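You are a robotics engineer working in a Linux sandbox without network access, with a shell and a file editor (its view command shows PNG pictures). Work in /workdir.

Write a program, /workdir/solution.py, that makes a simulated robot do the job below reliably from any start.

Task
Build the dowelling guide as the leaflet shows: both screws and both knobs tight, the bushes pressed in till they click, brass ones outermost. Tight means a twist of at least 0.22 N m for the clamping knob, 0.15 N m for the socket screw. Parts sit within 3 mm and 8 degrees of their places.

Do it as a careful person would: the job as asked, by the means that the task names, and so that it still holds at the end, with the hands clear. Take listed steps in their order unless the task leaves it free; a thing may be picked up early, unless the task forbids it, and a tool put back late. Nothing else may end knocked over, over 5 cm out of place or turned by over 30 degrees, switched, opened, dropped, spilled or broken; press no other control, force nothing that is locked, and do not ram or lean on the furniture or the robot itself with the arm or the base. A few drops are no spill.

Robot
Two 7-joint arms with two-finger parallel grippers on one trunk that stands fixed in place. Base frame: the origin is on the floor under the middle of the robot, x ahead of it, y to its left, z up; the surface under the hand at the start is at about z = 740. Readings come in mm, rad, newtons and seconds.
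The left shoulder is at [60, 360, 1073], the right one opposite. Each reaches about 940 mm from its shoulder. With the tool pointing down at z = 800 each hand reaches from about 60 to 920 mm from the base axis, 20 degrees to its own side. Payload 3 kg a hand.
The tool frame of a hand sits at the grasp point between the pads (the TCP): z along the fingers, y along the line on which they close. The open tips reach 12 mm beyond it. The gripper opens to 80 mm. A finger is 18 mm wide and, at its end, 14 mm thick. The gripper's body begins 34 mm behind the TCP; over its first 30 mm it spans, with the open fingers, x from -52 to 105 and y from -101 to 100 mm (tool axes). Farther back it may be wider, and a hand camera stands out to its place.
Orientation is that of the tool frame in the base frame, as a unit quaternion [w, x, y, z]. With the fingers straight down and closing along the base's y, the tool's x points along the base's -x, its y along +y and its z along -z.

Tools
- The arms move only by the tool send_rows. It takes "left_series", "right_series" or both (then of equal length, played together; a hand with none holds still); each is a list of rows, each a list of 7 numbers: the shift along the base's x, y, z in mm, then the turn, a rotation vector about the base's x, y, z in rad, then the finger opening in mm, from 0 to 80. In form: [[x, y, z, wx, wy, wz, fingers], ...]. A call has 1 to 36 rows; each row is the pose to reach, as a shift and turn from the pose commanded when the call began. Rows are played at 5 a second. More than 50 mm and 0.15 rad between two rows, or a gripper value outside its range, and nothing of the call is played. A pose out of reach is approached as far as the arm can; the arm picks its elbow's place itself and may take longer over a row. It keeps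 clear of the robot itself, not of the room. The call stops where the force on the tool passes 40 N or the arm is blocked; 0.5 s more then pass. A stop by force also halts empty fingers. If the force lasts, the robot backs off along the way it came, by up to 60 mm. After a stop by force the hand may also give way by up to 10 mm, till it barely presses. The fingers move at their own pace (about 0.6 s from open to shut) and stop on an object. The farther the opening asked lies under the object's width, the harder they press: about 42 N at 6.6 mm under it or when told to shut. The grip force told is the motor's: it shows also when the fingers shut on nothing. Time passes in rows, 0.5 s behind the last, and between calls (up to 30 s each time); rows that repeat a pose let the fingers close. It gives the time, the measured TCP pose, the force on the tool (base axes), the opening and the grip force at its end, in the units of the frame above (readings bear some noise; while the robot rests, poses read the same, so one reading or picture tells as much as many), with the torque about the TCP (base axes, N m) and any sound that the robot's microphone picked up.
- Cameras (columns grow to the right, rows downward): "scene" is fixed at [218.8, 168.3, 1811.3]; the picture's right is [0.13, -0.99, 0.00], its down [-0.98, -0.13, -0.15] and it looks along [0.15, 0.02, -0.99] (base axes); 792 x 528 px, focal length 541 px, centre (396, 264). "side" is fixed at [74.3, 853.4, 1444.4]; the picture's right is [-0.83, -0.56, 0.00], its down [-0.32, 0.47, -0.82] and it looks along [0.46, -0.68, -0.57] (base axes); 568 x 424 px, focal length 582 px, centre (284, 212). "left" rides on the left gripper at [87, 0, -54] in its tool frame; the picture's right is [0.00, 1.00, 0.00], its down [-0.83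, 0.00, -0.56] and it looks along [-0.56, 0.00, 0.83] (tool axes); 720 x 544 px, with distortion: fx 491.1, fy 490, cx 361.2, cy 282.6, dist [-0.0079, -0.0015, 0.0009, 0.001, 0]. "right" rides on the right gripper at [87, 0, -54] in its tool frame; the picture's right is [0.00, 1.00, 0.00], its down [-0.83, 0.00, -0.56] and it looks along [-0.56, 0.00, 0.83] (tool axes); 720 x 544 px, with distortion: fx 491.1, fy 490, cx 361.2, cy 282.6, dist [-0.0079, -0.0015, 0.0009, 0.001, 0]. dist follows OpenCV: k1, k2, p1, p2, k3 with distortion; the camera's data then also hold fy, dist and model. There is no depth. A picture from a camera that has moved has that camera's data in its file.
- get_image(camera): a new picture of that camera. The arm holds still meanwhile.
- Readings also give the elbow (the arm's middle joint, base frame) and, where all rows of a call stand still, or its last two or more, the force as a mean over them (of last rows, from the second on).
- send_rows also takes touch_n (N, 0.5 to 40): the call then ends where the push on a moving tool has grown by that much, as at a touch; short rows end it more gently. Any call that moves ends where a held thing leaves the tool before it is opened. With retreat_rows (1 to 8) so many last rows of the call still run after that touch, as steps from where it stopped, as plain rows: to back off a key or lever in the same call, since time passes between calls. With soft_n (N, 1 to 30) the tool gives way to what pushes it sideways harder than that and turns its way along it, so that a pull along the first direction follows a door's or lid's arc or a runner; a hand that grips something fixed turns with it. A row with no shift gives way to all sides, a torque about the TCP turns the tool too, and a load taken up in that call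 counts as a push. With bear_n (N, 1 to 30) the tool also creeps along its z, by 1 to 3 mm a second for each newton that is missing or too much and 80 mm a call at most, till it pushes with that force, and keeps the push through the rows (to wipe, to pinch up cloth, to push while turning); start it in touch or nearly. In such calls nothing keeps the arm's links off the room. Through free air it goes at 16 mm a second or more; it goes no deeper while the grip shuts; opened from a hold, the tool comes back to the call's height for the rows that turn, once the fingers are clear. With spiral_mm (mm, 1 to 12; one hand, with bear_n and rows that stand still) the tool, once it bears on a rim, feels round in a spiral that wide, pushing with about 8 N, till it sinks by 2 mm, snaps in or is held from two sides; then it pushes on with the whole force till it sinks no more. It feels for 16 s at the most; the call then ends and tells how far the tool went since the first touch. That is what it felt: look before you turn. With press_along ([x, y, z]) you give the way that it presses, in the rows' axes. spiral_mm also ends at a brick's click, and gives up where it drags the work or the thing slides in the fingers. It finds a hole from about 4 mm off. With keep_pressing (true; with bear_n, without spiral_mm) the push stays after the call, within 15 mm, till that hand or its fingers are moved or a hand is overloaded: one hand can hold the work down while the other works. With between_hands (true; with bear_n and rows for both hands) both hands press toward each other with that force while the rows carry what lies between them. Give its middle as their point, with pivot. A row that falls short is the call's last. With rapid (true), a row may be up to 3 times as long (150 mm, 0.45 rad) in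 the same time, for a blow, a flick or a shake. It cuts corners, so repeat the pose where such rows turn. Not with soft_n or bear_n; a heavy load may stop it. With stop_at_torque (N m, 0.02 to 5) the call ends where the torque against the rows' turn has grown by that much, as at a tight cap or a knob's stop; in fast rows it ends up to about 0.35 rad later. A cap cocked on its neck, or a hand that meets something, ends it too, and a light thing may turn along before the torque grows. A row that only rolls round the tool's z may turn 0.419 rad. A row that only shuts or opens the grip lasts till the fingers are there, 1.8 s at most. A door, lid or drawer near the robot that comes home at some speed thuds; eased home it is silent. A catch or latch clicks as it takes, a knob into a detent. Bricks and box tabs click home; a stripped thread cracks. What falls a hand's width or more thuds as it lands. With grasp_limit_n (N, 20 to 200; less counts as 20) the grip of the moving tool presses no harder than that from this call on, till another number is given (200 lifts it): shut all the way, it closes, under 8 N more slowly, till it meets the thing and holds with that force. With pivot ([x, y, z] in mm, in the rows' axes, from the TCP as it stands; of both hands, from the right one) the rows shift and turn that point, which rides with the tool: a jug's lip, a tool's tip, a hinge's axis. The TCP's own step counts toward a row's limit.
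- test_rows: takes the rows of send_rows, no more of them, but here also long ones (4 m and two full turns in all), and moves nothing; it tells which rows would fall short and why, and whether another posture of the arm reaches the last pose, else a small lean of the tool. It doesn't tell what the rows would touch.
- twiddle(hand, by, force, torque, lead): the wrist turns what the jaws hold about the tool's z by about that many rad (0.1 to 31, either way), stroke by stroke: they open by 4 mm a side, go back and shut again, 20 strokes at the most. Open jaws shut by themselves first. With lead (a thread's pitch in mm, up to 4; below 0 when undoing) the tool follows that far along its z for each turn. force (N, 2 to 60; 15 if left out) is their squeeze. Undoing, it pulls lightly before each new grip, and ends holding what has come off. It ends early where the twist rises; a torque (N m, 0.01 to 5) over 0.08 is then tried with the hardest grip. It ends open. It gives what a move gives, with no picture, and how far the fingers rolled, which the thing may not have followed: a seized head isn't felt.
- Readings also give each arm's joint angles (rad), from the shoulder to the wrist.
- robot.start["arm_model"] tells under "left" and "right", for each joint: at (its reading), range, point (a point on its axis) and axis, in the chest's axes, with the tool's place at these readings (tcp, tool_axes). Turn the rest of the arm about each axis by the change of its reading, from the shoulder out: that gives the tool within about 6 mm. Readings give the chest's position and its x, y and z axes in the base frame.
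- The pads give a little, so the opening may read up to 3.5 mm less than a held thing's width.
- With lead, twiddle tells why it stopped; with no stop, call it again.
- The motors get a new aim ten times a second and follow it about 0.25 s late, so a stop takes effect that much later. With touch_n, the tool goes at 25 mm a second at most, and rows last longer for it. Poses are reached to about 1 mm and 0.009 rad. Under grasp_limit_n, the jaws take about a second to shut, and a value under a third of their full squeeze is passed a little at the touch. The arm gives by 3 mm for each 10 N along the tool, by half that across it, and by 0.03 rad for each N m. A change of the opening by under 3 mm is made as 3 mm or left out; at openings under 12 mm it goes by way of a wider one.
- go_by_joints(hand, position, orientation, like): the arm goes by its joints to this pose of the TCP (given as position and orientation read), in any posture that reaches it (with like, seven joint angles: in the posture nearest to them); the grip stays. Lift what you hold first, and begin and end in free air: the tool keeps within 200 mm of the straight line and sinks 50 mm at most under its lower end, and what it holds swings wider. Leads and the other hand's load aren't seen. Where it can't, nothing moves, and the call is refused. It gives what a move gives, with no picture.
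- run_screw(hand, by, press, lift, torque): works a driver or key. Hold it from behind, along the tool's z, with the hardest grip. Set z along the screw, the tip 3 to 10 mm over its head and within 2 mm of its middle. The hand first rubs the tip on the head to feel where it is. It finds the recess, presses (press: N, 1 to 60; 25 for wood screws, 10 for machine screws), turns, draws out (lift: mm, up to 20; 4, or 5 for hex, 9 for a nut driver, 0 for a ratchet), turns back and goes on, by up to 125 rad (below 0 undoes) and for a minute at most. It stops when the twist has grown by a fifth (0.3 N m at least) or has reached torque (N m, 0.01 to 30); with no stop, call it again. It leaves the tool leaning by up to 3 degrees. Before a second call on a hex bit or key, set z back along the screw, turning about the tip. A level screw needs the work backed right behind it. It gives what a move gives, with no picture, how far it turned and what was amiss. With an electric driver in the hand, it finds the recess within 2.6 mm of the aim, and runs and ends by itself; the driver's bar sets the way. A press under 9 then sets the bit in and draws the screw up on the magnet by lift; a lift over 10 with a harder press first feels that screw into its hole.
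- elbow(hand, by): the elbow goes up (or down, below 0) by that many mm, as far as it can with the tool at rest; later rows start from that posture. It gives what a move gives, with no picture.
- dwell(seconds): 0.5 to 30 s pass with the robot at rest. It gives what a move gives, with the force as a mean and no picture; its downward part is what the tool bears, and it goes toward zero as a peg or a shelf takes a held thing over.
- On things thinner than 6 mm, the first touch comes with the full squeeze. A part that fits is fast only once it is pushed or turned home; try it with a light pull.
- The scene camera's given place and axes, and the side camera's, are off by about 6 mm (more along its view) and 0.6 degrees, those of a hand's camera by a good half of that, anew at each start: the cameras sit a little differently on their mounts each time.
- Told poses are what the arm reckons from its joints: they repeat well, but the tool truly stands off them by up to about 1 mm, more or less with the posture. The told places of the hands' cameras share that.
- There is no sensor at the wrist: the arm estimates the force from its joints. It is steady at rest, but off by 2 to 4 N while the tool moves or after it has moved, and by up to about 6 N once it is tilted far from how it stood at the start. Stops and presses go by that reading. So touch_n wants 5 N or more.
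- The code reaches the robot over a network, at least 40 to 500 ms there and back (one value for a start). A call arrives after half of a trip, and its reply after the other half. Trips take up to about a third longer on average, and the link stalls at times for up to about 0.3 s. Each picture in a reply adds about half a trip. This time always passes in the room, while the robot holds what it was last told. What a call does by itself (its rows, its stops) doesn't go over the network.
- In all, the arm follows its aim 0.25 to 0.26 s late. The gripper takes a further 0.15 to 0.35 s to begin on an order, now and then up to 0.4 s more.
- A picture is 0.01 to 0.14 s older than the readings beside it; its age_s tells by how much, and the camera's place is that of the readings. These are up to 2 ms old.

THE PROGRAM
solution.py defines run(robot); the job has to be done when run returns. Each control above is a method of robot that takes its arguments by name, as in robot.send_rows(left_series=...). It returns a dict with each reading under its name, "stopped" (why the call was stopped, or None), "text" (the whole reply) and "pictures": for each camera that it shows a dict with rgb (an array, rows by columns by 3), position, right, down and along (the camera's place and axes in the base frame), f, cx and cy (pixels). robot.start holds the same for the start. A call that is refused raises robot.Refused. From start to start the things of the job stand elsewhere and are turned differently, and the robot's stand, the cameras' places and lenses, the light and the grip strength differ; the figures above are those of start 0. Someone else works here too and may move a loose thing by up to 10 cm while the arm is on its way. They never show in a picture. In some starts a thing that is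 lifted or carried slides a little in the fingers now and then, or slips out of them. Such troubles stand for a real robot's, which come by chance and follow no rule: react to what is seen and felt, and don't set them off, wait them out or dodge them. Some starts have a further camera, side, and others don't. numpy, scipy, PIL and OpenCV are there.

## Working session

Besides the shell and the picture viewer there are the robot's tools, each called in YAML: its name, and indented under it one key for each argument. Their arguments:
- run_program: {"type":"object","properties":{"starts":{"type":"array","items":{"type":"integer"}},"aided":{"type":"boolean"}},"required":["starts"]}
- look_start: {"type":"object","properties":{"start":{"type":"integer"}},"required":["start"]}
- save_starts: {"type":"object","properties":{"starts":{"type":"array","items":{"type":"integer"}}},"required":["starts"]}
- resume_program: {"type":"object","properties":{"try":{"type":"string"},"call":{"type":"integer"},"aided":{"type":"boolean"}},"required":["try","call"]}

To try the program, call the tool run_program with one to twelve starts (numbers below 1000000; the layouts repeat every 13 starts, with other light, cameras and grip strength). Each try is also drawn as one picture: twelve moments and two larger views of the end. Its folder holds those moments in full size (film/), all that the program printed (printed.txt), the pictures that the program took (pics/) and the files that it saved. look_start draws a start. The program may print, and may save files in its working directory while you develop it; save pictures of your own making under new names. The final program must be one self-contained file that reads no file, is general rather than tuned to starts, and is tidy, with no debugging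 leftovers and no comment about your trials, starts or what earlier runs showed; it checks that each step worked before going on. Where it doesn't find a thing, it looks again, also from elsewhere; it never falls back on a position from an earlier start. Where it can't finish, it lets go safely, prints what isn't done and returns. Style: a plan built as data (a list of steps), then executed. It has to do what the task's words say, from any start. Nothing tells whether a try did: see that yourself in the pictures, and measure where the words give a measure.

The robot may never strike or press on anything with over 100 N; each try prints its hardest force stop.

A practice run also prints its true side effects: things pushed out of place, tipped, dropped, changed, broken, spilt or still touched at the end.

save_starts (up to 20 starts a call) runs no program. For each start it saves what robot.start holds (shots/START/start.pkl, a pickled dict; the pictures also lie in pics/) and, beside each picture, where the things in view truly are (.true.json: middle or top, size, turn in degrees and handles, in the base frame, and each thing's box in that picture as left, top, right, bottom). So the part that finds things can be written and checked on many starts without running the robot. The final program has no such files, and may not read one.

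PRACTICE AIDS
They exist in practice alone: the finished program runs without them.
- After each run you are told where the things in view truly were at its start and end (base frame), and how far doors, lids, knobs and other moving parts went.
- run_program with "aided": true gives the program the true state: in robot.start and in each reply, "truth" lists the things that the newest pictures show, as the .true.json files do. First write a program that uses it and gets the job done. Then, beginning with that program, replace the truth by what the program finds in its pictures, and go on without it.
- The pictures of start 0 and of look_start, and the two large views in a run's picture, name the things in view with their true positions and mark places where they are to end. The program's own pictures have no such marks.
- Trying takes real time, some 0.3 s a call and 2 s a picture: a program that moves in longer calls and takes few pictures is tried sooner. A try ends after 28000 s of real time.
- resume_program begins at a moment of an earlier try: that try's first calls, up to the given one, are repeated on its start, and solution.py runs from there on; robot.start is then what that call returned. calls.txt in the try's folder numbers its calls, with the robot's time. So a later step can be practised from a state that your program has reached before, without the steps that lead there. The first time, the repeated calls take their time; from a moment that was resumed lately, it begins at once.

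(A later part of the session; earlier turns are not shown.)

```bash
cd /workdir && wc -l src/*.py && cat src/k_steps.py
```

```text
   111 src/a_geom.py
   116 src/b_view.py
   124 src/c_shape.py
    71 src/d_fit.py
   155 src/e_kinds.py
   169 src/f_world.py
   193 src/g_find.py
   190 src/h_hand.py
   259 src/i_grasp.py
   532 src/j_cell.py
   282 src/k_steps.py
  2202 total


# ---------------------------------------------------------------- the steps of the job

PITCH, STROKE = 1.25, 240   # mm a turn of the threads; degrees a stroke of the wrist
SCREW_TORQUE = 0.45         # N m, with a margin over the 0.15 asked
KNOB_TORQUES = ((2, 0.5), (3, 0.36), (5, 0.3))  # the mean of so many noisy readings (N m) proves the 0.22 asked


def misfit(thing, seat, world):
    """How far a thing is from sitting in the seat, as a share of what is allowed. The key has a loose fit."""
    goal = nearest_turn([pose.shifted(-seat.drop * Z) for pose in seat.goals(world)], thing.pose)
    off = thing.middle - goal(thing.shape.middle)
    turned = abs(wrap(thing.pose.yaw - goal.yaw)) if seat.kind in (BAR, PLATE, SPACER) else 0
    tipped = np.radians(angle(thing.pose.axis, goal.axis)) * thing.shape.radius
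    aside = max(np.hypot(*off[:2]), tipped)
    return max(aside / (10 if seat.kind is KEY else 1.8), off[2] / seat.play, -off[2] / 3, turned / 5)


def occupant(cell, seat):
    """The thing that is nearest to the seat."""
    place = seat.pose(cell.world)(seat.kind.shape.middle)
    return min(cell.world.all(seat.kind), key=lambda thing: np.linalg.norm(thing.middle - place), default=None)


def filled(cell, seat):
    """Whether a part sits in the seat already. If one of its kind has been lost sight of, look there."""
    world = cell.world
    if seat.kind in world.missing():
        guess = Thing(seat.kind, seat.pose(world))
        if cell.inspect(guess) and misfit(guess, seat, world) < 1:
            world.add(seat.kind, guess.pose)
    thing = occupant(cell, seat)
    return thing is not None and misfit(thing, seat, world) < 1


def confirm(cell, hand, thing, seat):
    """See that a thing just let go sits in the seat, unless it was heard to click in."""
    world, view = cell.world, hand.look()
    cell.refit_seat(seat, view)
    thing.pose = nearest_turn([pose.shifted(-seat.drop * Z) for pose in seat.goals(world)], thing.pose)
    if not (cell.clicked or cell.refit(thing, view, LIKELY) and misfit(thing, seat, world) < 0.75):
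        if not (cell.inspect(thing) and misfit(thing, seat, world) < 1):
            raise Trouble(f"the {seat.kind.name} does not sit in its place")


def count_as_seated(cell, seat):
    thing = occupant(cell, seat)
    if thing.pose.tilt > 90:
        thing.pose = thing.pose @ Pose(2 * thing.shape.middle, turn(Y, 180))
    thing.pose = Pose((*thing.middle[:2], seat.pose(cell.world).p[2]), turn(Z, thing.pose.yaw))
    thing.seated = True


def put(cell, seat):
    """Fetch a part and set it in its seat."""
    if not filled(cell, seat):
        hand = cell.fetch(seat)
        thing = hand.load
        cell.forget_clicks()
        cell.let_go(hand, cell.lower(hand, seat))
        confirm(cell, hand, thing, seat)


def mount(cell, seat):
    put(cell, seat)
    count_as_seated(cell, seat)


def put_key_back(cell):
    put(cell, cell.key_seat)


def thread_left(cell, hand, seat):
    """See how far a screw or knob still has to go down its thread."""
    thing, view, finds = occupant(cell, seat), hand.look(), []
    if cell.refit_seat(seat, view):
        bottom, others = seat.pose(cell.world).p - seat.thread * Z, cell.world.beside(thing)
        for rise, spun in product(np.linspace(0, seat.thread, 4), {0, seat.kind.period / 3, -seat.kind.period / 3}):
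            pose = fit(thing.shape, Pose(bottom + rise * Z, turn(Z, spun) @ thing.pose.R), [view],
                       (0.1, 0.1, 3, 0.01, 0.01, 10), (8, 5, 3, 2), others)
            finds.append((merit(thing.kind, pose, [view], others), pose))
    worth, pose = likeliest(finds)
    if worth < 0.8 * LIKELY:
        raise Trouble(f"the {seat.kind.name} is not to be seen in its place")
    thing.pose = pose
    return pose.p[2] - bottom[2]


def roll(hand, place, end, sink=0.0):
    """Roll the upright hand about a place to the yaw `end`, sinking by so many mm."""
    start = hand.yaw(hand.pose)
    shares = [*np.linspace(0, 1, 2 + int(abs(end - start) / 22)), 1]
    hand.play([Pose(place - sink * t * Z, upright(start + t * (end - start))) for t in shares])


def screw_down(cell, seat, level, squeeze, stroke):
    """Work a screw or knob down its thread, the TCP `level` mm above its foot: grip it, have stroke(hand, thread left)
    turn it, let go and wind the wrist back, till a stroke tells that it was the last. Tells the thread then left."""
    thing, width = occupant(cell, seat), seat.kind.grips[0].width
    start = thing.pose.p + level * Z
    sweeps = {hand: [Pose(start, upright(hand.mid_yaw(start) + off)) for off in (118, 0, 118 - STROKE)]
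              for hand in cell.hands}
    hand = min(sweeps, key=lambda hand: sum(map(hand.effort, sweeps[hand])))
    wound, period = hand.mid_yaw(start) + 118, seat.kind.period or 1
    cell.travel(hand, Pose(start + 40 * Z, upright(wound)), width + 12, sweeps[hand])
    left = thread_left(cell, hand, seat)
    first = wound + wrap(thing.pose.yaw - wound, period)
    lowest = seat.pose(cell.world).p + (level - seat.thread) * Z
    hand.go((Pose(lowest + (left + 28) * Z, upright(first)), 8))
    if hand.feel(Pose(lowest + left * Z, upright(first))):
        raise Trouble(f"the fingers met something on their way to the {seat.kind.name}")
    for _ in range(20):
        hand.fingers(0, squeeze)
        if abs(hand.width - width) > 4:
            raise Trouble(f"the fingers missed the {seat.kind.name}")
        done, last = stroke(hand, left), hand.yaw(hand.pose)
        left -= PITCH * (first - last) / 360
        thing.pose = Pose(lowest + (max(left, 0) - level) * Z, turn(Z, last))
        if done:
            cell.let_go(hand, width + 12)
            return thread_left(cell, hand, seat)
        if left < -3:
            break
        hand.fingers(width + 12)
        first = wound + wrap(last - wound, period)
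        roll(hand, lowest + max(left, 0) * Z, first)
    raise Trouble(f"the {seat.kind.name} does not go down its thread")


def spin(hand, way):
    """Spin what the hand holds `way` mm down its thread, or as far as one stroke goes."""
    degrees = min(STROKE, 360 * way / PITCH)
    roll(hand, hand.pose.p, hand.yaw(hand.pose) - degrees, PITCH * degrees / 360)


def screw_stroke(hand, left):
    spin(hand, left + 0.5)
    return left + 0.4 < PITCH * STROKE / 360


def run_screw_in(cell, seat):
    """Run a screw in with a light grip, which slips once the head is down."""
    if not any(screw_down(cell, seat, 37.5, 20, screw_stroke) < 0.7 for _ in range(3)):
        raise Trouble("the screw does not go in")


def tighten_screw(cell, seat):
    """Turn a screw tight with the hex key. If it resists before it has turned at all, try a second time."""
    socket, resisted = Seat(KEY, BAR, (*seat.place[:2], 32 - seat.thread), 0, lean=3), False
    for _ in range(6):
        hand = cell.fetch(socket)
        cell.aim_at(hand, socket, 6)
        reply = hand.call("run_screw", hand=hand.name, by=12, press=10, lift=5, torque=SCREW_TORQUE)
        hand.go((hand.pose.shifted(25 * Z), 6))
        if thread_left(cell, hand, seat) < 1.5 and "twist has grown" in reply["text"]:
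            if resisted or reply["turned"] > 0.25:
                return
            resisted = True
    raise Trouble("the screw does not go tight")


def tighten_knob(cell, seat):
    """Spin a knob down its stud. The loose base would swing round with it as it goes tight, so take the last of the
    thread in small steps, pressing the base to the board and feeling the twist after each."""
    idle, twists = [], []

    def stroke(hand, left):
        idle.append(hand.twist)
        if left > 1:
            spin(hand, left - 0.7)
            return False
        end, tight = hand.yaw(hand.pose) - STROKE + 12, False
        hand.play([hand.pose.shifted(-7 * Z)] * 3)
        while not tight and hand.yaw(hand.pose) > end and hand.push > 8:
            hand.play([hand.pose.turned(turn(Z, -10))] * 3)
            twists.append(hand.twist)
            felt = np.subtract(twists, np.median(idle + twists[:-5]))
            tight = any(len(felt) >= count and felt[-count:].mean() > least for count, least in KNOB_TORQUES)
        hand.play([hand.pose.turned(turn(Z, 1)).shifted(6.5 * Z)] * 3)
        return tight

    if screw_down(cell, seat, 25.5, 200, stroke) > 1.5:
        raise Trouble("the knob is stuck above the washer")


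def press_in(cell, seat):
    """Set a bush in its hole and, unless it has clicked by then, press it with the finger tips, ever harder."""
    put(cell, seat)
    if not cell.clicked:
        top = seat.pose(cell.world)((0, -3 * np.sign(seat.place[1]), 20 + TIP))
        bush, spots = occupant(cell, seat), [Pose(top, upright(yaw)) for yaw in range(0, 360, 15)]
        move = cheapest(putting(cell.relief(bush), hand, spots, Pose(), 0, 1) for hand in cell.hands)
        if not (hand := move.hand):
            raise Trouble(f"there is no room to press the {seat.kind.name} in")
        cell.travel(hand, move.tool.shifted(12 * Z), 0, [move.tool])
        for step in (2, 4, 6):
            hand.feel(move.tool.shifted(-3 * Z))
            if not cell.clicked:
                hand.play(hand.between(hand.pose, hand.pose.shifted(-24 * Z), step))
            hand.go((move.tool.shifted(8 * Z), 5))
            if cell.clicked:
                break
        cell.let_go(hand, 40)
        confirm(cell, hand, bush, replace(seat, play=1.2))
    count_as_seated(cell, seat)
    if not cell.clicked:
        print(f"The {seat.kind.name} sits flush, but no click was heard.")


def look_round(cell):
    """Find the things, and note how the key stands."""
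    cell.survey(STAND, KEY)
    key = cell.world.the(STAND).pose.inv() @ cell.world.the(KEY).pose
    cell.key_seat = Seat(KEY, STAND, (0, 65 * np.sign(key.p[1]), 2), 20, lean=3, yaw=key.yaw)


def free_hands(cell):
    for hand in cell.hands:
        if not hand.load and hand.width > hand.opening + 2:
            cell.let_go(hand, hand.width + 12)
    for hand in cell.hands:
        if hand.load:
            cell.set_aside(hand)


# ---------------------------------------------------------------- the plan

SCREW_SEATS = [Seat(SCREW, BAR, (0, y, 0), 18, thread=6) for y in (46, -46)]
KNOB_SEATS = [Seat(KNOB, BASE, (-20, y, 67.5), 4.5, play=2.5, thread=7.5) for y in (86, -86)]

PLAN = [
    ("find the base and the parts", look_round),
    ("lay the stop bar in the recess", mount, Seat(BAR, BASE, (28, 0, 23), 3, play=1.6)),
    *[step for seat in SCREW_SEATS
      for step in (("set a socket screw in the bar", mount, seat), ("run a socket screw in", run_screw_in, seat))],
    *[("tighten a socket screw", tighten_screw, seat) for seat in SCREW_SEATS],
    ("put the hex key back in its stand", put_key_back),
    *[("put a spacer on its stud", mount, Seat(SPACER, BASE, (-20, y, 26), 46)) for y in (86, -86)],
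    ("put the guide plate on the studs", mount, Seat(PLATE, BASE, (-20, 0, 48), 14)),
    *[("put a washer on its stud", mount, Seat(WASHER, BASE, (-20, y, 58), 8, drop=6)) for y in (86, -86)],
    *[step for seat in KNOB_SEATS
      for step in (("set a knob on its stud", mount, seat), ("tighten a knob", tighten_knob, seat))],
    *[(f"press a {kind.name} in", press_in, Seat(kind, PLATE, (0, y, 0), 10, play=4))
      for kind, y in ((BRASS, 54), (STEEL, 18), (STEEL, -18), (BRASS, -54))],
    ("take the hands away", Cell.park),
]


def attempt(cell, title, action, *arguments):
    """Carry out one step; after a trouble, with free hands and a fresh look again. Tells whether it is done."""
    cell.shunned, troubles, upset = [], 0, False
    cell.forget_clicks()
    for hand in cell.hands:
        hand.barred = []
    for _ in range(25):
        try:
            if upset:
                free_hands(cell)
                cell.survey()
                upset = False
            action(cell, *arguments)
            return True
        except OutOfReach:
            continue
        except Exception as trouble:
            print(f"{title}: {trouble}")
            troubles, upset = troubles + 1, True
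            if troubles == 8:
                break
    return False


def run(robot):
    cell = Cell(robot)
    for done, step in enumerate(PLAN):
        if not attempt(cell, *step):
            attempt(cell, "put down what the hands hold", free_hands)
            attempt(cell, *PLAN[-1])
            print("Not done: " + "; ".join(title for title, *_ in PLAN[done:]))
            return
    print("The dowelling guide is built.")
```

```bash
cd /workdir && cat src/j_cell.py
```

```text
# ---------------------------------------------------------------- the robot at its work place

CRUISE = TABLE + 112    # the fingers, and what they carry, travel above this level
AWKWARD = 100           # the cost of a grip that is taken only if there is no other way
ACROSS_GRAIN = turn(Z, 40) @ X  # stereo needs its baseline slanted to the grain of the wood


@dataclass(frozen=True)
class Seat:
    """Where a part goes, in the frame of its anchor. It is guided over the last `entry` mm of its way down, and
    in once it is within `play` of the place. The hand may lean by `lean` degrees, and lets go `drop` mm early.
    From the place it may be screwed down by `thread` mm."""
    kind: Kind
    anchor: Kind
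    place: tuple
    entry: float
    play: float = 3.0
    lean: float = 23.0
    drop: float = 0.0
    thread: float = 0.0
    yaw: float = 0.0

    def pose(self, world):
        return world.the(self.anchor).pose @ Pose(self.place, turn(Z, self.yaw))

    def goals(self, world, rise=0.0):
        pose = self.pose(world).shifted((self.drop + rise) * Z)
        return [pose @ likeness for likeness in self.kind.likenesses()]


def nearest_turn(poses, pose):
    return max(poses, key=lambda other: np.trace(other.R @ pose.R.T))


def swept(hand, start, end, opening=0):
    """The points that a hand and its load pass through between two poses."""
    points = np.vstack([BODY_SKIN, finger_skin(0, round(max(hand.width, opening)))[::3]])
    if hand.load:
        points = np.vstack([points, hand.grasp(hand.load.shape.sample)])
    return np.array([pose(points) for pose in [start] + hand.between(start, end, 16)])


class Cell:
    """Looks, moves, takes things and puts them down."""

    def __init__(self, robot):
        readings = dict(robot.start)
        self.hands = [Hand(robot, readings, name) for name in ("left", "right")]
        self.world, self.centre, self.key_seat, self.surveys = World(), None, None, 0
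        self.shunned = []   # closing directions of the grips that failed in this step

    @property
    def clicked(self):
        return any(hand.clicked for hand in self.hands)

    def forget_clicks(self):
        for hand in self.hands:
            hand.clicked = False

    def other(self, hand):
        return self.hands[hand is self.hands[0]]

    def relief(self, *without):
        return self.world.relief(*without, *(hand.load for hand in self.hands))

    # ------------------------------------------------------------ moving

    def together(self, *goals):
        """Move both hands at once, high above the table."""
        paths = [hand.between(hand.pose, goal, 45) for hand, goal in zip(self.hands, goals)]
        count = max(map(len, paths)) + 1
        for first in range(0, count, 36):
            rows = {hand.name + "_series": hand.rows((path + path[-1:] * count)[first:min(count, first + 36)])
                    for hand, path in zip(self.hands, paths)}
            if self.hands[0].call("send_rows", **rows)["stopped"]:
                raise Trouble("a hand met something on its way")

    def route(self, hand, goal, opening=0):
        """Legs that lead up, across at a level that clears everything, and down to the goal."""
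        relief, start = self.relief(), hand.pose
        for level in np.arange(CRUISE, CRUISE + 300, 8):
            up, across = (Pose((*pose.p[:2], max(pose.p[2], level)), pose.R) for pose in (start, goal))
            points = swept(hand, up, across, opening)
            if points[..., 2].min() >= CRUISE and relief.gap(points, 12).min() > 10:
                return [(up, 25), (across, 42), (goal, 12)]
        raise Trouble(f"the {hand.name} hand has no free way")

    def rest(self, hand, afresh=False):
        """Send a hand home, and have its arm unwind there if need be."""
        if not near(hand.pose, hand.home, 30, 20):
            legs = self.route(hand, hand.home)
            hand.go(*legs[:3 if hand.reaches(legs) else 1])
        if afresh or hand.wound_up or not near(hand.pose, hand.home, 30, 20):
            hand.unwind()

    def park(self):
        for hand in sorted(self.hands, key=lambda hand: -hand.pose.p[2]):
            self.rest(hand)

    def travel(self, hand, goal, opening=None, then=(), alone=True):
        """Go to the goal, if the arm can get there and on through the poses `then`."""
        if alone:
            self.rest(self.other(hand))
        for afresh in (False, True):
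            if afresh:
                self.rest(hand, afresh)
            up, *legs = self.route(hand, goal, opening or 0)
            if hand.reaches([up, *legs, *((pose, 25) for pose in then)]):
                break
        else:
            hand.barred += [goal, *then]
            raise OutOfReach(f"the {hand.name} hand cannot get to its place")
        if opening is None:
            return hand.go(up, *legs)
        if up[0].p[2] > hand.pose.p[2] + 1:
            hand.go(up)
        hand.opening = opening
        hand.go(*legs)

    # ------------------------------------------------------------ looking

    def find_plate(self, views):
        """The rough pose of the blue plate, from views that all show it."""
        points = np.pad(Relief.ground_plan(2), ((0, 0), (0, 0), (0, 1)), constant_values=TABLE + 22)
        share = np.mean([view.sees(points) * BLUE.match(view.tints(points)) for view in views], axis=0) ** 2
        for clarity, cell, yaw in peaks(share, 1, 40, 208, 1):
            if clarity > 0.15:
                return Pose(points[cell] - 10 * Z, turn(Z, yaw))
        return None

    def calibrate(self):
        """Work out, from views of the blue plate, how each camera sits and how the two arms' readings differ."""
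        for hand in self.hands:
            hand.opening = 20.0
        for x, y in ((0, 0), (0, 130), (0, -130), (90, 0), (-60, 0)):
            self.together(*(Pose((390 + x, y + 200 * hand.side, 1100), turn(Z, -35 * hand.side) @ turn(Y, 5) @ DOWN)
                            for hand in self.hands))
            firsts = [hand.look() for hand in self.hands]
            if rough := self.find_plate(firsts):
                break
        else:
            raise Trouble("the blue plate is not to be seen")
        plates, slack = [], (20, 20, 0.1, 0.01, 0.01, 5)
        for hand, first in zip(self.hands, firsts):
            views = []
            for ahead, aside, distance, yaw, lean in ((0, 0, 230, 50, 5), (20, 0, 250, 0, 30), (-20, 130, 320, -20, 22),
                                                      (40, 0, 240, -90, 0), (40, 0, 250, -140, 25)):
                pose = viewpoint(rough.p + (ahead, aside * hand.side, 10), distance, yaw * hand.side, lean)
                self.together(*(pose if one is hand else one.home for one in self.hands))
                views.append(hand.look())
            plate = self.find_plate(views) or rough
            plate = fit(PLATE.shape, plate, views, slack, (28, 20, 14, 10, 6, 4, 3, 2), calibrate=True)
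            first.remount(views[0].mount)
            plate = fit(PLATE.shape, plate, views + [first], slack, (8, 6, 4, 3, 2, 2, 2), calibrate=True)
            if np.mean([agreement(PLATE.shape, plate, [view]) for view in views]) < 0.6:
                raise Trouble(f"the {hand.name} camera's views of the plate do not agree")
            border = plate(lattice((-45, -35, 35), np.arange(-100, 101, 10), [0]).reshape(-1, 3))
            tints = np.vstack([view.tints(border[view.sees(border)]) for view in views])
            hand.mount, hand.white = first.mount, hand.white + np.median(tints, axis=0)[:2]
            plates.append(plate.p)
        for hand, place in zip(self.hands, plates):
            hand.bias = hand.bias + np.mean(plates, axis=0) - place
        self.centre = np.mean(plates, axis=0) + 58 * X

    def photograph(self):
        """Pairs of views that cover the work place and the leaflets. Each time they are from elsewhere."""
        self.park()
        slant, shift = ((0, 0), (30, 25), (-30, -25), (-12, 40))[self.surveys % 4]
        self.surveys += 1
        pairs = []
        for hand in self.hands[::-1]:
            hand.opening = 20.0
            for target, *aim in (((10 + 110 * hand.side + shift, 0, 0), 350, slant, 18 - 4 * hand.side),
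                                 ((300, 150, 100), 400, 0, -18), ((120 + shift, 190, 0), 350, slant, 14),
                                 ((-100 + shift, 190, 0), 350, slant, 22)):
                pose = viewpoint(self.centre + np.multiply(target, (1, hand.side, 1)), *aim)
                across = unit(np.cross((pose @ CAMERA).axis, ACROSS_GRAIN))
                pairs.append([])
                for step in (-25, 25):
                    self.together(*(pose.shifted(step * across) if one is hand else one.home for one in self.hands))
                    pairs[-1].append(hand.look())
        return pairs

    def survey(self, *needed):
        """See where everything is: from above, then from close by where in doubt. Again if needed kinds are missing."""
        world = self.world
        if self.centre is None:
            self.calibrate()
        for _ in range(3):
            survey = Survey(world, self.centre, self.photograph())
            doubts = survey.run()
            for kind in world.missing():
                for thing in [thing for thing in doubts if thing.kind is kind and world.vacant(kind, thing.pose)][:3]:
                    if kind in world.missing() and self.inspect(thing, SURE) and world.vacant(kind, thing.pose):
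                        world.add(kind, thing.pose)
            survey.mark_clutter()
            self.centre = next((board.pose.p + 12 * Z for board in world.all(BOARD)), self.centre)
            missing = [kind.name for kind in world.missing() if kind in (BOARD, BASE, *needed)]
            if not missing:
                return
        raise Trouble("not to be found: " + ", ".join(missing))

    def refit(self, thing, view, least=FAIR, most=np.inf):
        """Correct a thing's pose from a new view, unless by more than `most` mm. Tells whether the view shows it."""
        kind, others = self.world.looks(thing.kind), self.world.beside(thing)
        flat = min(thing.pose.tilt, 180 - thing.pose.tilt) < 0.5 or thing.seated
        slack, best = (3, 3, 0.01, 0.01, 0.01, 5) if flat else (1.5, 1.5, 0.2, 1, 1, 3), (0, None)
        for doubt, reaches in ((0, (10, 6, 4, 3, 2)), (0.12, (30, 22, 15, 10, 6, 4, 3, 2))):
            if best[0] < (SURE if kind.grips else 0.6):
                pose = fit(kind.shape, thing.pose, [view], slack, reaches, others)
                best = likeliest([best, (merit(kind, pose, [view], others) - doubt, pose)])
        seen = borne_out(thing, *best, least)
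        if seen and near(best[1], thing.pose, most):
            self.world.update(thing, best[1])
        return seen

    def refit_seat(self, seat, view):
        """Correct the pose of what the seat is in. Tells whether the view shows it."""
        carrier, anchor = (self.world.the(kind) for kind in (STAND if seat.anchor is STAND else BASE, seat.anchor))
        seen = self.refit(carrier, view)
        return anchor is not carrier and self.refit(anchor, view, most=1.5 if seen else np.inf) or seen

    def refit_load(self, hand, *views):
        """Correct where the load sits in the fingers, if enough of it shows."""
        thing, best = hand.load, (0, None)
        others = self.world.beside(thing) + [hand.as_obstacle()] * (len(views) > 1)
        if sum(len(outline(thing.shape, thing.pose, view, others)[0]) for view in views) < 24:
            return
        firm = (0.4, 0.4, 1, 1.5, 4, 1.5) if thing.kind.grips[0].thin else (0.25, 0.2, 1, 0.3, 2, 0.3)
        kind, slides = replace(thing.kind, paint=ANY_COLOUR), (4, -3, 8, 12, 16) if thing.kind is KEY else (4, -3, 8)
        guesses = [(0, 0, firm), (0.06, 0, (0.4, 0.4, 1, 4, 4, 3))] + [(0.15, slide, firm) for slide in slides]
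        for doubt, slide, slack in guesses:
            if best[0] < SURE:
                pose = fit(thing.shape, thing.pose.shifted(-slide * Z), views, slack,
                           (14, 10, 6, 4, 3, 3) if slide else (10, 6, 4, 3, 3), others, hand.pose.R)
                best = likeliest([best, (merit(kind, pose, views, others) - doubt, pose)])
        if best[0] < 0.6 * LIKELY:
            raise Trouble(f"the {thing.kind.name} does not sit in the fingers as it should")
        thing.pose, hand.grasp = best[1], hand.pose.inv() @ best[1]

    def viewpoints(self, hand, place):
        """Poses from which a hand can see a place from different sides."""
        relief, found = self.relief(), []
        for off in (100, 0, -100):
            poses = (viewpoint(place, distance, hand.mid_yaw(place) + off + more, lean)
                     for distance in (190, 230, 280, 340) for lean in (4, 20, -12) for more in (0, 25, -25))
            found += islice((pose for pose in poses
                             if hand.effort(pose) < 9 and has_room(relief, pose.R, pose.p, 0, 80, 10, 15)), 1)
        return found

    def inspect(self, thing, least=FAIR):
        """Work out a thing's pose anew from close views. Tells whether it is still about where it was."""
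        world, views = self.world, []
        kind, place, others = world.looks(thing.kind), thing.pose(thing.kind.landmark), world.beside(thing)
        plans = [(hand, self.viewpoints(hand, place)) for hand in self.hands]
        hand, poses = min(plans, key=lambda plan: sum(plan[0].effort(pose) - 20 for pose in plan[1]))
        for pose in poses:
            self.travel(hand, pose, None if hand.load else 30)
            views.append(hand.look())
        if not views:
            return False
        ground = world.relief(thing, *(other for other in others if other.kind.grips and not other.seated))
        best, yaw = settle(kind, thing.pose, views, ground, others), heading(thing.pose.R[:, 1]) - 90
        for leaning in (False, True):
            if best[0] < SURE + 0.1:
                best = likeliest([best, search(kind, place, yaw, leaning, views, ground, others)])
        if seen := borne_out(thing, *best, least):
            world.update(thing, best[1])
        return seen

    # ------------------------------------------------------------ taking

    def plan_pick(self, thing, seat=None):
        """The best grip on a thing: to put it in the seat, else to pass it to the other hand, else to set it aside."""
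        relief, goals, kind = self.relief(thing), seat and seat.goals(self.world, -1.2), thing.kind
        takes = cache(lambda hand: straight_takes(relief, self.other(hand), kind, goals))
        if not kind.period and 1 < thing.pose.tilt < 179:
            axis, across = thing.pose.axis, unit(np.cross(Z, thing.pose.axis))
            thing.pose = Pose(thing.pose.p, np.column_stack([across, np.cross(axis, across), axis]))

        def off_axis(R):
            return min(angle(R[:, 2], -Z), angle(R[:, 2], Z) if kind.flips else 180)

        routes = ((0, lambda R: off_axis(R) <= seat.lean,
                   lambda hand, held, width: putting(relief, hand, goals, held, width, seat.lean).cost),
                  (30, lambda R: angle(R[:, 2], -Z) > 72 or kind.flips,
                   lambda hand, held, width: passing(hand, held, width, takes(hand)).cost),
                  (70, lambda R: True,
                   lambda hand, held, width: 0.1 * off_axis(held.R)))
        best = Move(200)
        for toll, wanted, onward in routes if seat else routes[-1:]:
            if toll < best.cost:
                move = picking(relief, self.hands, thing, wanted, onward, self.shunned, best.cost - toll)
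                best = replace(move, cost=move.cost + toll) if move.tool else best
        return best

    def plan_drag(self, thing):
        """The best way to slide a thing to where it can be taken, near the board. Small parts in the way go along."""
        small = [other for other in self.world.beside(thing) if other.kind.small and not other.seated]
        fixed, relief, best = self.relief(thing, *small), self.relief(thing), (np.inf,)
        off = thing.middle - self.centre
        ways = [way for way in drags(fixed, relief, self.hands, thing)
                if (np.abs(off + way[3]) < np.maximum(np.abs(off) + 20, (180, 250, 99))).all()]
        ways.sort(key=lambda way: way[0] - 0.3 * np.linalg.norm(way[3]))
        for cost, hand, tool, shift in ways[:24]:
            moved = Thing(thing.kind, thing.pose.shifted(shift))
            bumps = relief.gap(moved.pose(moved.shape.sample), 1) < fixed.gap(moved.pose(moved.shape.sample), 1) - 2
            cost, bound = cost + 15 * bumps, 60 - 0.3 * np.linalg.norm(shift)
            cost += picking(fixed if bumps else relief, self.hands, moved, lambda R: True, lambda *_: 0, (),
                            min(bound, best[0] - cost)).cost
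            if cost < best[0] - 0.01:
                best = cost, hand, tool, shift
        return best[1:]

    def make_room(self, thing):
        """Take away a small part that lies beside a thing."""
        gaps = {other: np.linalg.norm(other.middle - thing.middle) - thing.shape.radius
                for other in self.world.beside(thing) if other.kind.small and not other.seated}
        for other in sorted(gaps, key=gaps.get):
            if gaps[other] < 70 and self.plan_pick(other).tool:
                return self.set_aside(self.pick(lambda: [other]))
        raise Trouble(f"the {thing.kind.name} lies where the fingers cannot get at it")

    def drag(self, hand, tool, shift):
        self.travel(hand, tool.shifted(60 * Z), 0, [tool, tool.shifted(shift)])
        hand.go((tool.shifted(40 * Z), 8))
        hand.feel(tool.shifted(-4 * Z), 6, 4)
        start, end = hand.pose.shifted(-2.5 * Z), hand.pose.shifted(shift - 2.5 * Z)
        hand.play([start, start, *hand.between(start, end, 4), end], touch_n=25)
        hand.go((hand.pose.shifted(8 * Z), 4), (hand.pose.shifted(40 * Z), 10))

    def close_on(self, hand, thing, move):
        """Shut the fingers, which stand about at the move's pose, and check what they find."""
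        hand.fingers(0)
        if not move.width - 4.5 < hand.width < move.width + 1.5:
            found = hand.width
            hand.fingers(move.opening)
            raise Trouble(f"the fingers shut to {found:.1f} mm on the {thing.kind.name}")
        off = hand.pose.inv()(move.tool.p) * (1, 0, 1)
        hand.load, hand.grasp, hand.load_width = thing, Pose(off) @ move.held.inv(), hand.width

    def first_choice(self, things, seat):
        """The first of the things that can be taken well, or else the one that can be taken best, and the move."""
        plans = []
        for thing in things:
            if all(move.cost > AWKWARD for _, move in plans):
                plans.append((thing, self.plan_pick(thing, seat)))
        return min(plans, key=lambda plan: plan[1].cost)

    def approach(self, choice, seat):
        """Bring a hand over a thing of the choice, which is freed first if it is hemmed in, and see that it still lies
        there. Tells the thing and the move that takes it."""
        inspected, doubted = [], []
        for trial in range(12):
            thing, move = self.first_choice(choice(), seat)
            tricky = thing in doubted or thing.pose.tilt > 0.5 or move.cost > AWKWARD or self.shunned
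            if tricky and thing not in inspected:
                inspected.append(thing)
                if not self.inspect(thing):
                    raise Trouble(f"the {thing.kind.name} is no longer where it was")
            elif move.cost > AWKWARD and (trial < 5 or not move.tool) and (plan := self.plan_drag(thing)):
                self.drag(*plan)
                self.survey(thing.kind)
                inspected.clear()
            elif not move.tool:
                self.make_room(thing)
                inspected.clear()
            else:
                was = thing.pose
                self.travel(move.hand, backed(move.tool, 42), move.opening, [move.tool, move.tool.shifted(60 * Z)])
                if not self.refit(thing, move.hand.look()) and thing not in doubted:
                    doubted.append(thing)
                    inspected.clear()
                elif np.linalg.norm(thing.middle - was(thing.shape.middle)) < 3:
                    return thing, replace(move, tool=thing.pose @ was.inv() @ move.tool)
        raise Trouble(f"the {thing.kind.name} does not keep still")

    def pick(self, choice, seat=None):
        """Take one of the things that choice() lists. Tells the hand that holds it."""
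        thing, move = self.approach(choice, seat)
        hand = move.hand
        self.shunned.append(move.tool.R[:, 1])
        hand.go((backed(move.tool, 30), 8))
        if hand.feel(backed(move.tool, -move.sink)):
            if not near(hand.pose, backed(move.tool, -move.sink / 2), 3 + move.sink / 2):
                raise Trouble(f"the fingers met something on their way to the {thing.kind.name}")
            hand.play([hand.pose.shifted(0.4 * Z)])
        self.close_on(hand, thing, move)
        self.lift(hand)
        self.refit_load(hand, hand.look())
        self.shunned.pop()
        return hand

    def lift(self, hand):
        """Raise the load and, where there is room, bring it in from the table's edge, over which it could be lost."""
        if hand.load.kind is KEY and 1 < hand.load.pose.tilt < 12:  # askew in its hole, it would lift the stand
            hand.go((hand.pose.turned(swing(hand.load.pose.axis, Z), hand.load.pose(10 * Z)), 2))
        relief, clear = self.relief(), hand.pose.shifted(24 * Z)
        inward = np.clip(self.centre[0] - 90 - clear.p[0], 0, 70)
        *goals, straight = (clear.shifted(26 * Z + share * inward * X) for share in (1, 0.5, 0))
        goal = next((goal for goal in goals if relief.gap(swept(hand, clear, goal), 8).min() > 4), straight)
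        hand.go((clear, 6), (goal, 13))

    def hand_over(self, giver, take):
        """Pass the giver's load to the other hand."""
        thing, taker = giver.load, take.hand
        given = take.tool @ take.held.inv() @ giver.grasp.inv()
        self.travel(giver, given, then=[backed(given, 150)])
        view = giver.look()
        self.travel(taker, backed(take.tool, 150), take.opening, [take.tool], alone=False)
        try:
            taker.go((backed(take.tool, 70), 25), (backed(take.tool, 50), 10))
            self.refit_load(giver, view, taker.look())
            take.tool = thing.pose @ take.held
            taker.go((backed(take.tool, 28), 8))
            if taker.feel(take.tool) and not near(taker.pose, take.tool, 2.5):
                raise Trouble(f"the hands met in passing the {thing.kind.name}")
            self.close_on(taker, thing, take)
        except Trouble:
            taker.go((backed(taker.pose, 150), 15))
            raise
        giver.load = None
        giver.fingers(giver.width + 13)
        giver.go((backed(giver.pose, 30), 10), (backed(giver.pose, 150), 30))
        self.rest(giver)
        self.refit_load(taker, taker.look())

    def plan_put(self, hand, seat):
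        return putting(self.relief(), hand, seat.goals(self.world, 1), *hand.hold, seat.lean + 7)

    def spares(self, seat):
        """The loose things that go to the seat, the nearest first."""
        if not self.world.loose(seat.kind):
            self.survey(seat.kind)
        place = seat.pose(self.world).p
        return sorted(self.world.loose(seat.kind), key=lambda thing: np.linalg.norm(thing.middle - place))

    def fetch(self, seat):
        """Get a part into a hand such that it can be put at the seat. Tells that hand."""
        for _ in range(6):
            hand = next((hand for hand in self.hands if hand.load), None) or self.pick(lambda: self.spares(seat), seat)
            if self.plan_put(hand, seat).tool:
                return hand
            takes = straight_takes(self.relief(), self.other(hand), seat.kind, seat.goals(self.world, -1.2))
            take = passing(hand, *hand.hold, takes)
            if take.tool:
                self.hand_over(hand, take)
            else:
                self.set_aside(hand, seat)
        raise Trouble(f"no grip on the {seat.kind.name} will put it in place")

    # ------------------------------------------------------------ putting

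    def let_go(self, hand, opening):
        hand.load = None
        hand.fingers(opening)
        hand.go((hand.pose.shifted(15 * Z), 8), (hand.pose.shifted(45 * Z), 15))

    def lay_downs(self, hand):
        """Moves that lay the load down in a way that it will stay, first where the board has the most room."""
        kind, relief, board = hand.load.kind, self.relief(), self.world.the(BOARD).pose
        level = board.p[2] + 12
        bare = np.abs(relief.at(Relief.ground_plan()) - level) < 1
        room = np.minimum(cv2.distanceTransform(bare.astype(np.uint8), cv2.DIST_L2, 3), 55)
        places = board(lattice(np.arange(-140, 101, 20), np.arange(-210, 211, 20), [12]).reshape(-1, 3))
        places = sorted(places, key=lambda p: 0.03 * np.linalg.norm(p - hand.load.middle) - room[Relief.cells(p)])
        hanging, tilts = Pose(R=DOWN @ hand.grasp.R), kind.tilts + (180,) * kind.flips
        tilt = next((tilt for tilt in tilts if abs(tilt - hanging.tilt) < 48), hanging.tilt)
        rest = swing(hanging.axis, turn(Z, heading(hanging.axis)) @ turn(Y, tilt) @ Z) @ hanging.R
        fingers = finger_skin(round(hand.width), round(hand.width) + 12)
        lowest = np.vstack([kind.shape.sample, hand.grasp.inv()(fingers)])
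        for (margin, step), (k, place) in product(((10, 90), (3, 15)), enumerate(places[:150])):
            turns = [turn(Z, yaw) @ rest for yaw in range(k * 15 % step, 360, step)]
            poses = [Pose(place - R @ kind.shape.middle, R) for R in turns]
            poses = [pose.shifted((level + 3 - pose(lowest)[:, 2].min()) * Z) for pose in poses]
            poses = [pose for pose in poses if relief.gap(pose(kind.shape.sample), margin) > 2]
            if (move := putting(relief, hand, poses, *hand.hold, 48)).tool:
                yield move

    def set_aside(self, hand, seat=None):
        """Lay the load down, if possible where it can be taken again in a way that gets it to the seat."""
        if hand.load.kind is KEY and angle(hand.grasp.axis, -Z) < 40 and self.world.all(STAND):
            return self.let_go(hand, self.lower(hand, self.key_seat))
        moves = list(islice(self.lay_downs(hand), 12 if seat else 1))
        if not moves:
            raise Trouble(f"there is no room to lay the {hand.load.kind.name} down")
        laid = (Thing(hand.load.kind, move.tool.shifted(-3 * Z) @ hand.grasp) for move in moves)
        handy = (move for move, thing in zip(moves, laid) if seat and self.plan_pick(thing, seat).cost < 70)
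        move = next(handy, moves[0])
        self.travel(hand, move.tool.shifted(20 * Z), then=[move.tool])
        hand.feel(move.tool.shifted(-8 * Z))
        self.let_go(hand, move.opening)

    def aim_at(self, hand, seat, clearance):
        """Bring the load over the seat, by sight, to that height above its entry. Tells the move that seats it."""
        world, move = self.world, self.plan_put(hand, seat)
        if not move.tool:
            raise Trouble(f"the {seat.kind.name} has shifted in the fingers")
        self.travel(hand, move.tool.shifted(max(CRUISE - seat.pose(world).p[2], seat.entry + 25) * Z), then=[move.tool])
        for look in range(4):
            view, before = hand.look(), move.tool
            self.refit_load(hand, view)
            hidden = look and seat.kind is BAR
            if not hidden and not self.refit_seat(seat, view) and look == 0:
                raise Trouble(f"the {seat.anchor.name} is no longer where it was")
            move.tool = nearest_turn(seat.goals(world), hand.load.pose) @ hand.grasp.inv()
            over = move.tool.shifted((seat.entry + clearance) * Z)
            hand.go(*[(Pose((*over.p[:2], hand.pose.p[2]), over.R), 10)] * (look == 0), (over, 10))
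            if look and near(move.tool, before, 1.5):
                break
        return move

    def lower(self, hand, seat):
        """Let the load down into the seat, feeling round where it catches. Tells the opening that frees it."""
        for _ in range(3):
            move = self.aim_at(hand, seat, 5)
            level, caught = move.tool.p[2], np.inf
            hand.feel(move.tool.shifted(-(0 if seat.drop else 2) * Z))
            for spiral in (False, True, False, True, False):
                if hand.pose.p[2] <= level + seat.play or spiral and hand.pose.p[2] > caught - 1:
                    break
                if spiral:
                    caught = hand.pose.p[2]
                    hand.play([hand.pose] * 3, bear_n=10, spiral_mm=3, press_along=[0, 0, -1])
                else:
                    hand.feel(Pose((*hand.pose.p[:2], level - 1), hand.pose.R), force=10)
            if hand.pose.p[2] <= level + seat.play:
                return move.opening
            hand.go((Pose((*hand.pose.p[:2], level + seat.entry + 12), hand.pose.R), 5))
        raise Trouble(f"the {seat.kind.name} does not go in")
```

```bash
cd /workdir && cat src/h_hand.py; cat scratch/g.sh scratch/tr.sh scratch/mk.sh; cat scratch/ed.py
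```

```text
# ---------------------------------------------------------------- hands

DOWN = np.diag([-1.0, 1.0, -1.0])   # fingers down, camera on the robot's side
TIP, PAD, PALM = 12.0, -6.5, -34.5  # along the tool's z: the finger tips, the pads' rear edge, the gripper's body


def upright(yaw):
    return turn(Z, yaw) @ DOWN


def tool_yaw(pose):
    R = pose.R @ DOWN
    return heading((R[0, 0] + R[1, 1], R[1, 0] - R[0, 1]))


def backed(pose, distance):
    return pose.shifted(-distance * pose.axis)


def viewpoint(target, distance, yaw, lean):
    """The tool pose from which the hand camera shows the target a little above its picture's middle."""
    R = turn(Z, yaw) @ turn(Y, lean) @ DOWN
    return Pose(target - R @ CAMERA(distance * unit([0, -0.1, 1])), R)


class Hand:
    """One arm with its gripper and camera. `load` is the thing that it holds, `grasp` its pose in the tool frame."""

    def __init__(self, robot, readings, name):
        self.robot, self.readings, self.name = robot, readings, name
        self.side = 1 if name == "left" else -1
        self.shoulder = np.add(readings["chest position"], robot.start["arm_model"][name]["point"][0])
        self.mount, self.bias, self.white = np.zeros(6), np.zeros(3), np.array([0.11, 0.23])
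        self.opening = min(self.width, 80.0)
        self.load, self.grasp, self.load_width = None, None, 0.0
        self.home = Pose((440, 470 * self.side, 1040), DOWN)
        self.barred = []        # poses that the arm has turned out not to reach in this step
        self.clicked = False    # whether the part in work has been heard to click

    @property
    def pose(self):
        w, x, y, z = self.readings[self.name + "_orientation"]
        return Pose(self.readings[self.name + "_position"] + self.bias, Rotation.from_quat([x, y, z, w]).as_matrix())

    @property
    def width(self):
        return float(self.readings[self.name + "_grip_width"])

    @property
    def hold(self):
        """The tool's pose in the frame of its load, and the load's width between the fingers."""
        return self.grasp.inv(), round(self.load_width + 1)

    @property
    def wound_up(self):
        return np.abs(self.readings[self.name + "_joint angles"])[[0, 2, 4]].max() > 0.8

    @property
    def twist(self):
        return float(self.readings[self.name + "_torque"][2])

    @property
    def push(self):
        return float(self.readings[self.name + "_force"][2])

    def posture(self, pose):
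        """The arm at a pose, its elbow up: the wrist's distance from the shoulder, how far the tool is bent down from
        the forearm and aside (degrees), and the yaw at which the last joint stands in the middle of its range."""
        axis, flange = pose.axis, pose.p - 207 * pose.axis - self.shoulder
        forearm = flange * (1, 1, 0)
        for _ in range(2):
            wrist = flange - 88 * unit(forearm - (forearm @ axis) * axis)
            reach, outward = np.linalg.norm(wrist), unit(wrist * (1, 1, 0))
            dip = np.arccos(np.clip((reach ** 2 + 47600) / (786 * reach), -1, 1)) - np.arcsin(wrist[2] / reach) + 0.21
            forearm, inward = np.cos(dip) * outward - np.sin(dip) * Z, -np.sin(dip) * outward - np.cos(dip) * Z
        down = np.degrees(np.arctan2(axis @ inward, axis @ forearm))
        aside = np.degrees(np.arcsin(axis[:2] @ (-outward[1], outward[0])))
        offset = forearm - (forearm @ axis) * axis
        return reach, down, aside, heading(offset + offset[2] / (1 - axis[2]) * axis) - 45 * self.side

    def mid_yaw(self, place):
        return self.posture(Pose(place, DOWN))[3]

    def yaw(self, pose):
        """The pose's yaw, counted the way that the wrist winds."""
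        middle = self.posture(pose)[3]
        return middle + wrap(tool_yaw(pose) - middle)

    def effort(self, pose):
        """A cost for how near the pose is to the arm's limits."""
        reach, down, aside, middle = self.posture(pose)
        bend, wound = np.hypot(max(down, 0), aside), abs(wrap(tool_yaw(pose) - middle))
        barred = any(near(pose, other, 50, 15) for other in self.barred)
        if barred or not 235 < reach < 690 or down < -12 and abs(aside) < 52 or wound > 148:
            return np.inf
        return (0.02 * max(0, reach - 470) + 0.1 * max(0, 290 - reach) + 0.15 * np.clip(30 - down, 0, 50)
                + 0.8 * max(0, 15 - bend) + 4 * (wound / 148) ** 4)

    def between(self, a, b, step):
        """Poses from a to b, turning the way that the wrist allows."""
        lean_a, lean_b = (rotvec(swing(-Z, pose.axis)) for pose in (a, b))
        yaw_a, yaw_b = self.yaw(a), self.yaw(b)
        if np.linalg.norm(rotvec(b.R @ a.R.T)) < 0.3:
            yaw_b = yaw_a + wrap(yaw_b - yaw_a)
        sweep = np.linalg.norm(lean_b - lean_a) + abs(np.radians(yaw_b - yaw_a))
        count = max(1, int(np.ceil(max(np.linalg.norm(b.p - a.p) / step, sweep / 0.135))))
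        return [Pose(a.p + t * (b.p - a.p), rot(lean_a + t * (lean_b - lean_a)) @ upright(yaw_a + t * (yaw_b - yaw_a)))
                for t in np.arange(1, count + 1) / count]

    def path(self, legs):
        """Each leg is a pose and the length of the rows towards it."""
        starts = [self.pose] + [pose for pose, _ in legs]
        return [pose for start, leg in zip(starts, legs) if not near(start, leg[0], 0.5, 0.3)
                for pose in self.between(start, *leg)] + starts[-1:]

    def reaches(self, legs):
        poses = self.path(legs)
        rows = self.rows(poses[::-1][::1 + len(poses) // 36][::-1])
        return "fall short" not in self.call("test_rows", **{self.name + "_series": rows})["text"]

    def rows(self, poses):
        """The poses as shifts and turns from here. Turns run on past half a circle."""
        now, rows, last = self.pose, [], np.zeros(3)
        for pose in poses:
            short = rotvec(pose.R @ now.R.T)
            last = min((short, short - 2 * np.pi * unit(short)), key=lambda vector: np.linalg.norm(vector - last))
            rows.append([float(v) for v in (*(pose.p - now.p), *last, self.opening)])
        return rows

    def call(self, control, **arguments):
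        """Use a control of the robot; what the hand holds goes along."""
        try:
            reply = getattr(self.robot, control)(**arguments)
        except self.robot.Refused as refusal:
            raise Trouble(f"{control} was refused: {refusal}") from None
        self.readings.update(reply)
        heard = reply["text"].partition("heard:")[2].partition("\n")[0]
        self.clicked |= "snap" in heard or "click" in heard
        if self.load:
            self.load.pose = self.pose @ self.grasp
            if "left the tool" in reply["text"] or self.width < 0.5 * self.load_width:
                lost, self.load = self.load, None
                raise Trouble(f"the {lost.kind.name} slipped out of the {self.name} hand")
        return reply

    def play(self, poses, **options):
        """Send the poses as rows. Tells why they ended early, if they did."""
        while poses:
            reply = self.call("send_rows", **{self.name + "_series": self.rows(poses[:36])}, **options)
            poses = poses[36:]
            if reply["stopped"] or "out of reach" in reply["text"]:
                return reply["stopped"] or "out of reach"
        return None

    def go(self, *legs):
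        """Move through free air."""
        goal = legs[-1][0]
        for _ in range(2):
            stop = self.play(self.path(legs))
            if stop:
                break
            if near(self.pose, goal, 2, 1.2):
                return
            legs = [(goal, 8)]
        raise Trouble(f"the {self.name} hand did not get to its place: {stop or 'it stays off its aim'}")

    def feel(self, goal, force=7, step=5):
        """Move slowly to the goal, or till something pushes back twice. Tells whether something did."""
        for _ in range(2):
            if not self.play(self.between(self.pose, goal, step) + [goal], touch_n=force):
                return False
        return True

    def fingers(self, opening, squeeze=200):
        self.opening = float(np.clip(opening, 0, 80))
        self.play([self.pose], grasp_limit_n=squeeze)

    def unwind(self):
        """Go home by the joints, into a posture that leaves them all much room."""
        self.call("go_by_joints", hand=self.name, position=(self.home.p - self.bias).tolist(), orientation=[0, 0, 1, 0],
                  like=[0, -0.4, 0, 2.6, 0, 0.95, -0.3])

    def as_obstacle(self):
        fingers = (Prism(oblong(20, 18, 0, side * (self.width / 2 + 9)), PALM, TIP + 1) for side in (1, -1))
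        return Thing(replace(BOARD, shape=Shape(8, *fingers)), self.pose)

    def look(self):
        return View(self.call("get_image", camera=self.name)["pictures"][self.name], self)
#!/bin/bash
# usage: g.sh run fromstep tostep kindregex [maxlines]  (summary lines of some steps)
awk -v a=$2 -v b=$3 '/^STEP/{n=$2} n>=a && n<=b' /workdir/runs/$1*/trace.txt | grep -E "^(STEP|plan_|inspect|refit_load|PRINT|set_aside|hand_over|DROP|RECOV|FILLED)|^refit (True|False) ($4)|^      ($4)|heard|limit at" | /workdir/scratch/f.sh ${6:-170} | head -${5:-60}
#!/bin/bash
# usage: tr.sh run from to [width]   (trace between two call numbers, condensed)
awk -v a=$2 -v b=$3 '/^   #/{n=substr($1,2)+0} n>=a && n<=b' /workdir/runs/$1*/trace.txt | sed -E "s/\[\"stopped in row ([0-9]+) \([a-z]+ hand\): the force on the tool changed by as much.*/TOUCH row \1/; s/ moved \[0\. 0\. 0\.\]//; s/ +cpu 0\.[0-9]$//; s/\{'touch_n': ([0-9]+)\}/t\1/; s/ send / /; s/socket screw/screw/" | cut -c1-${4:-200}
#!/bin/bash
# usage: mk.sh ['python line']   (development build)
cd /workdir; cat src/*.py scratch/dev.py > solution.py; echo -e "$1" >> solution.py; python3 -m py_compile solution.py
def sub(p,*pairs):
    p='/workdir/'+p; s=open(p).read()
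    for a,b in pairs:
        if isinstance(a,tuple):
            i=s.index(a[0]); j=s.index(a[1],i) if a[1] else len(s); s=s[:i]+b+s[j:]
        else:
            assert s.count(a)==1,(p,a,s.count(a)); s=s.replace(a,b)
    open(p,'w').write(s)
```

```bash
cd /workdir && ls runs | tail -30; grep -h "run_screw" runs/03[237]_start*/trace.txt | cut -c1-330 | head -70
```

```text
033_start88
033_start89
033_start90
033_start91
033_start93
033_start94
034_start100
034_start95
034_start96
034_start97
034_start98
034_start99
035_start101
035_start102
035_start103
035_start104
035_start105
035_start106
036_start102
036_start107
036_start108
036_start109
037_start110
037_start111
037_start112
037_start113
037_start114
037_start115
037_start116
037_start117
```

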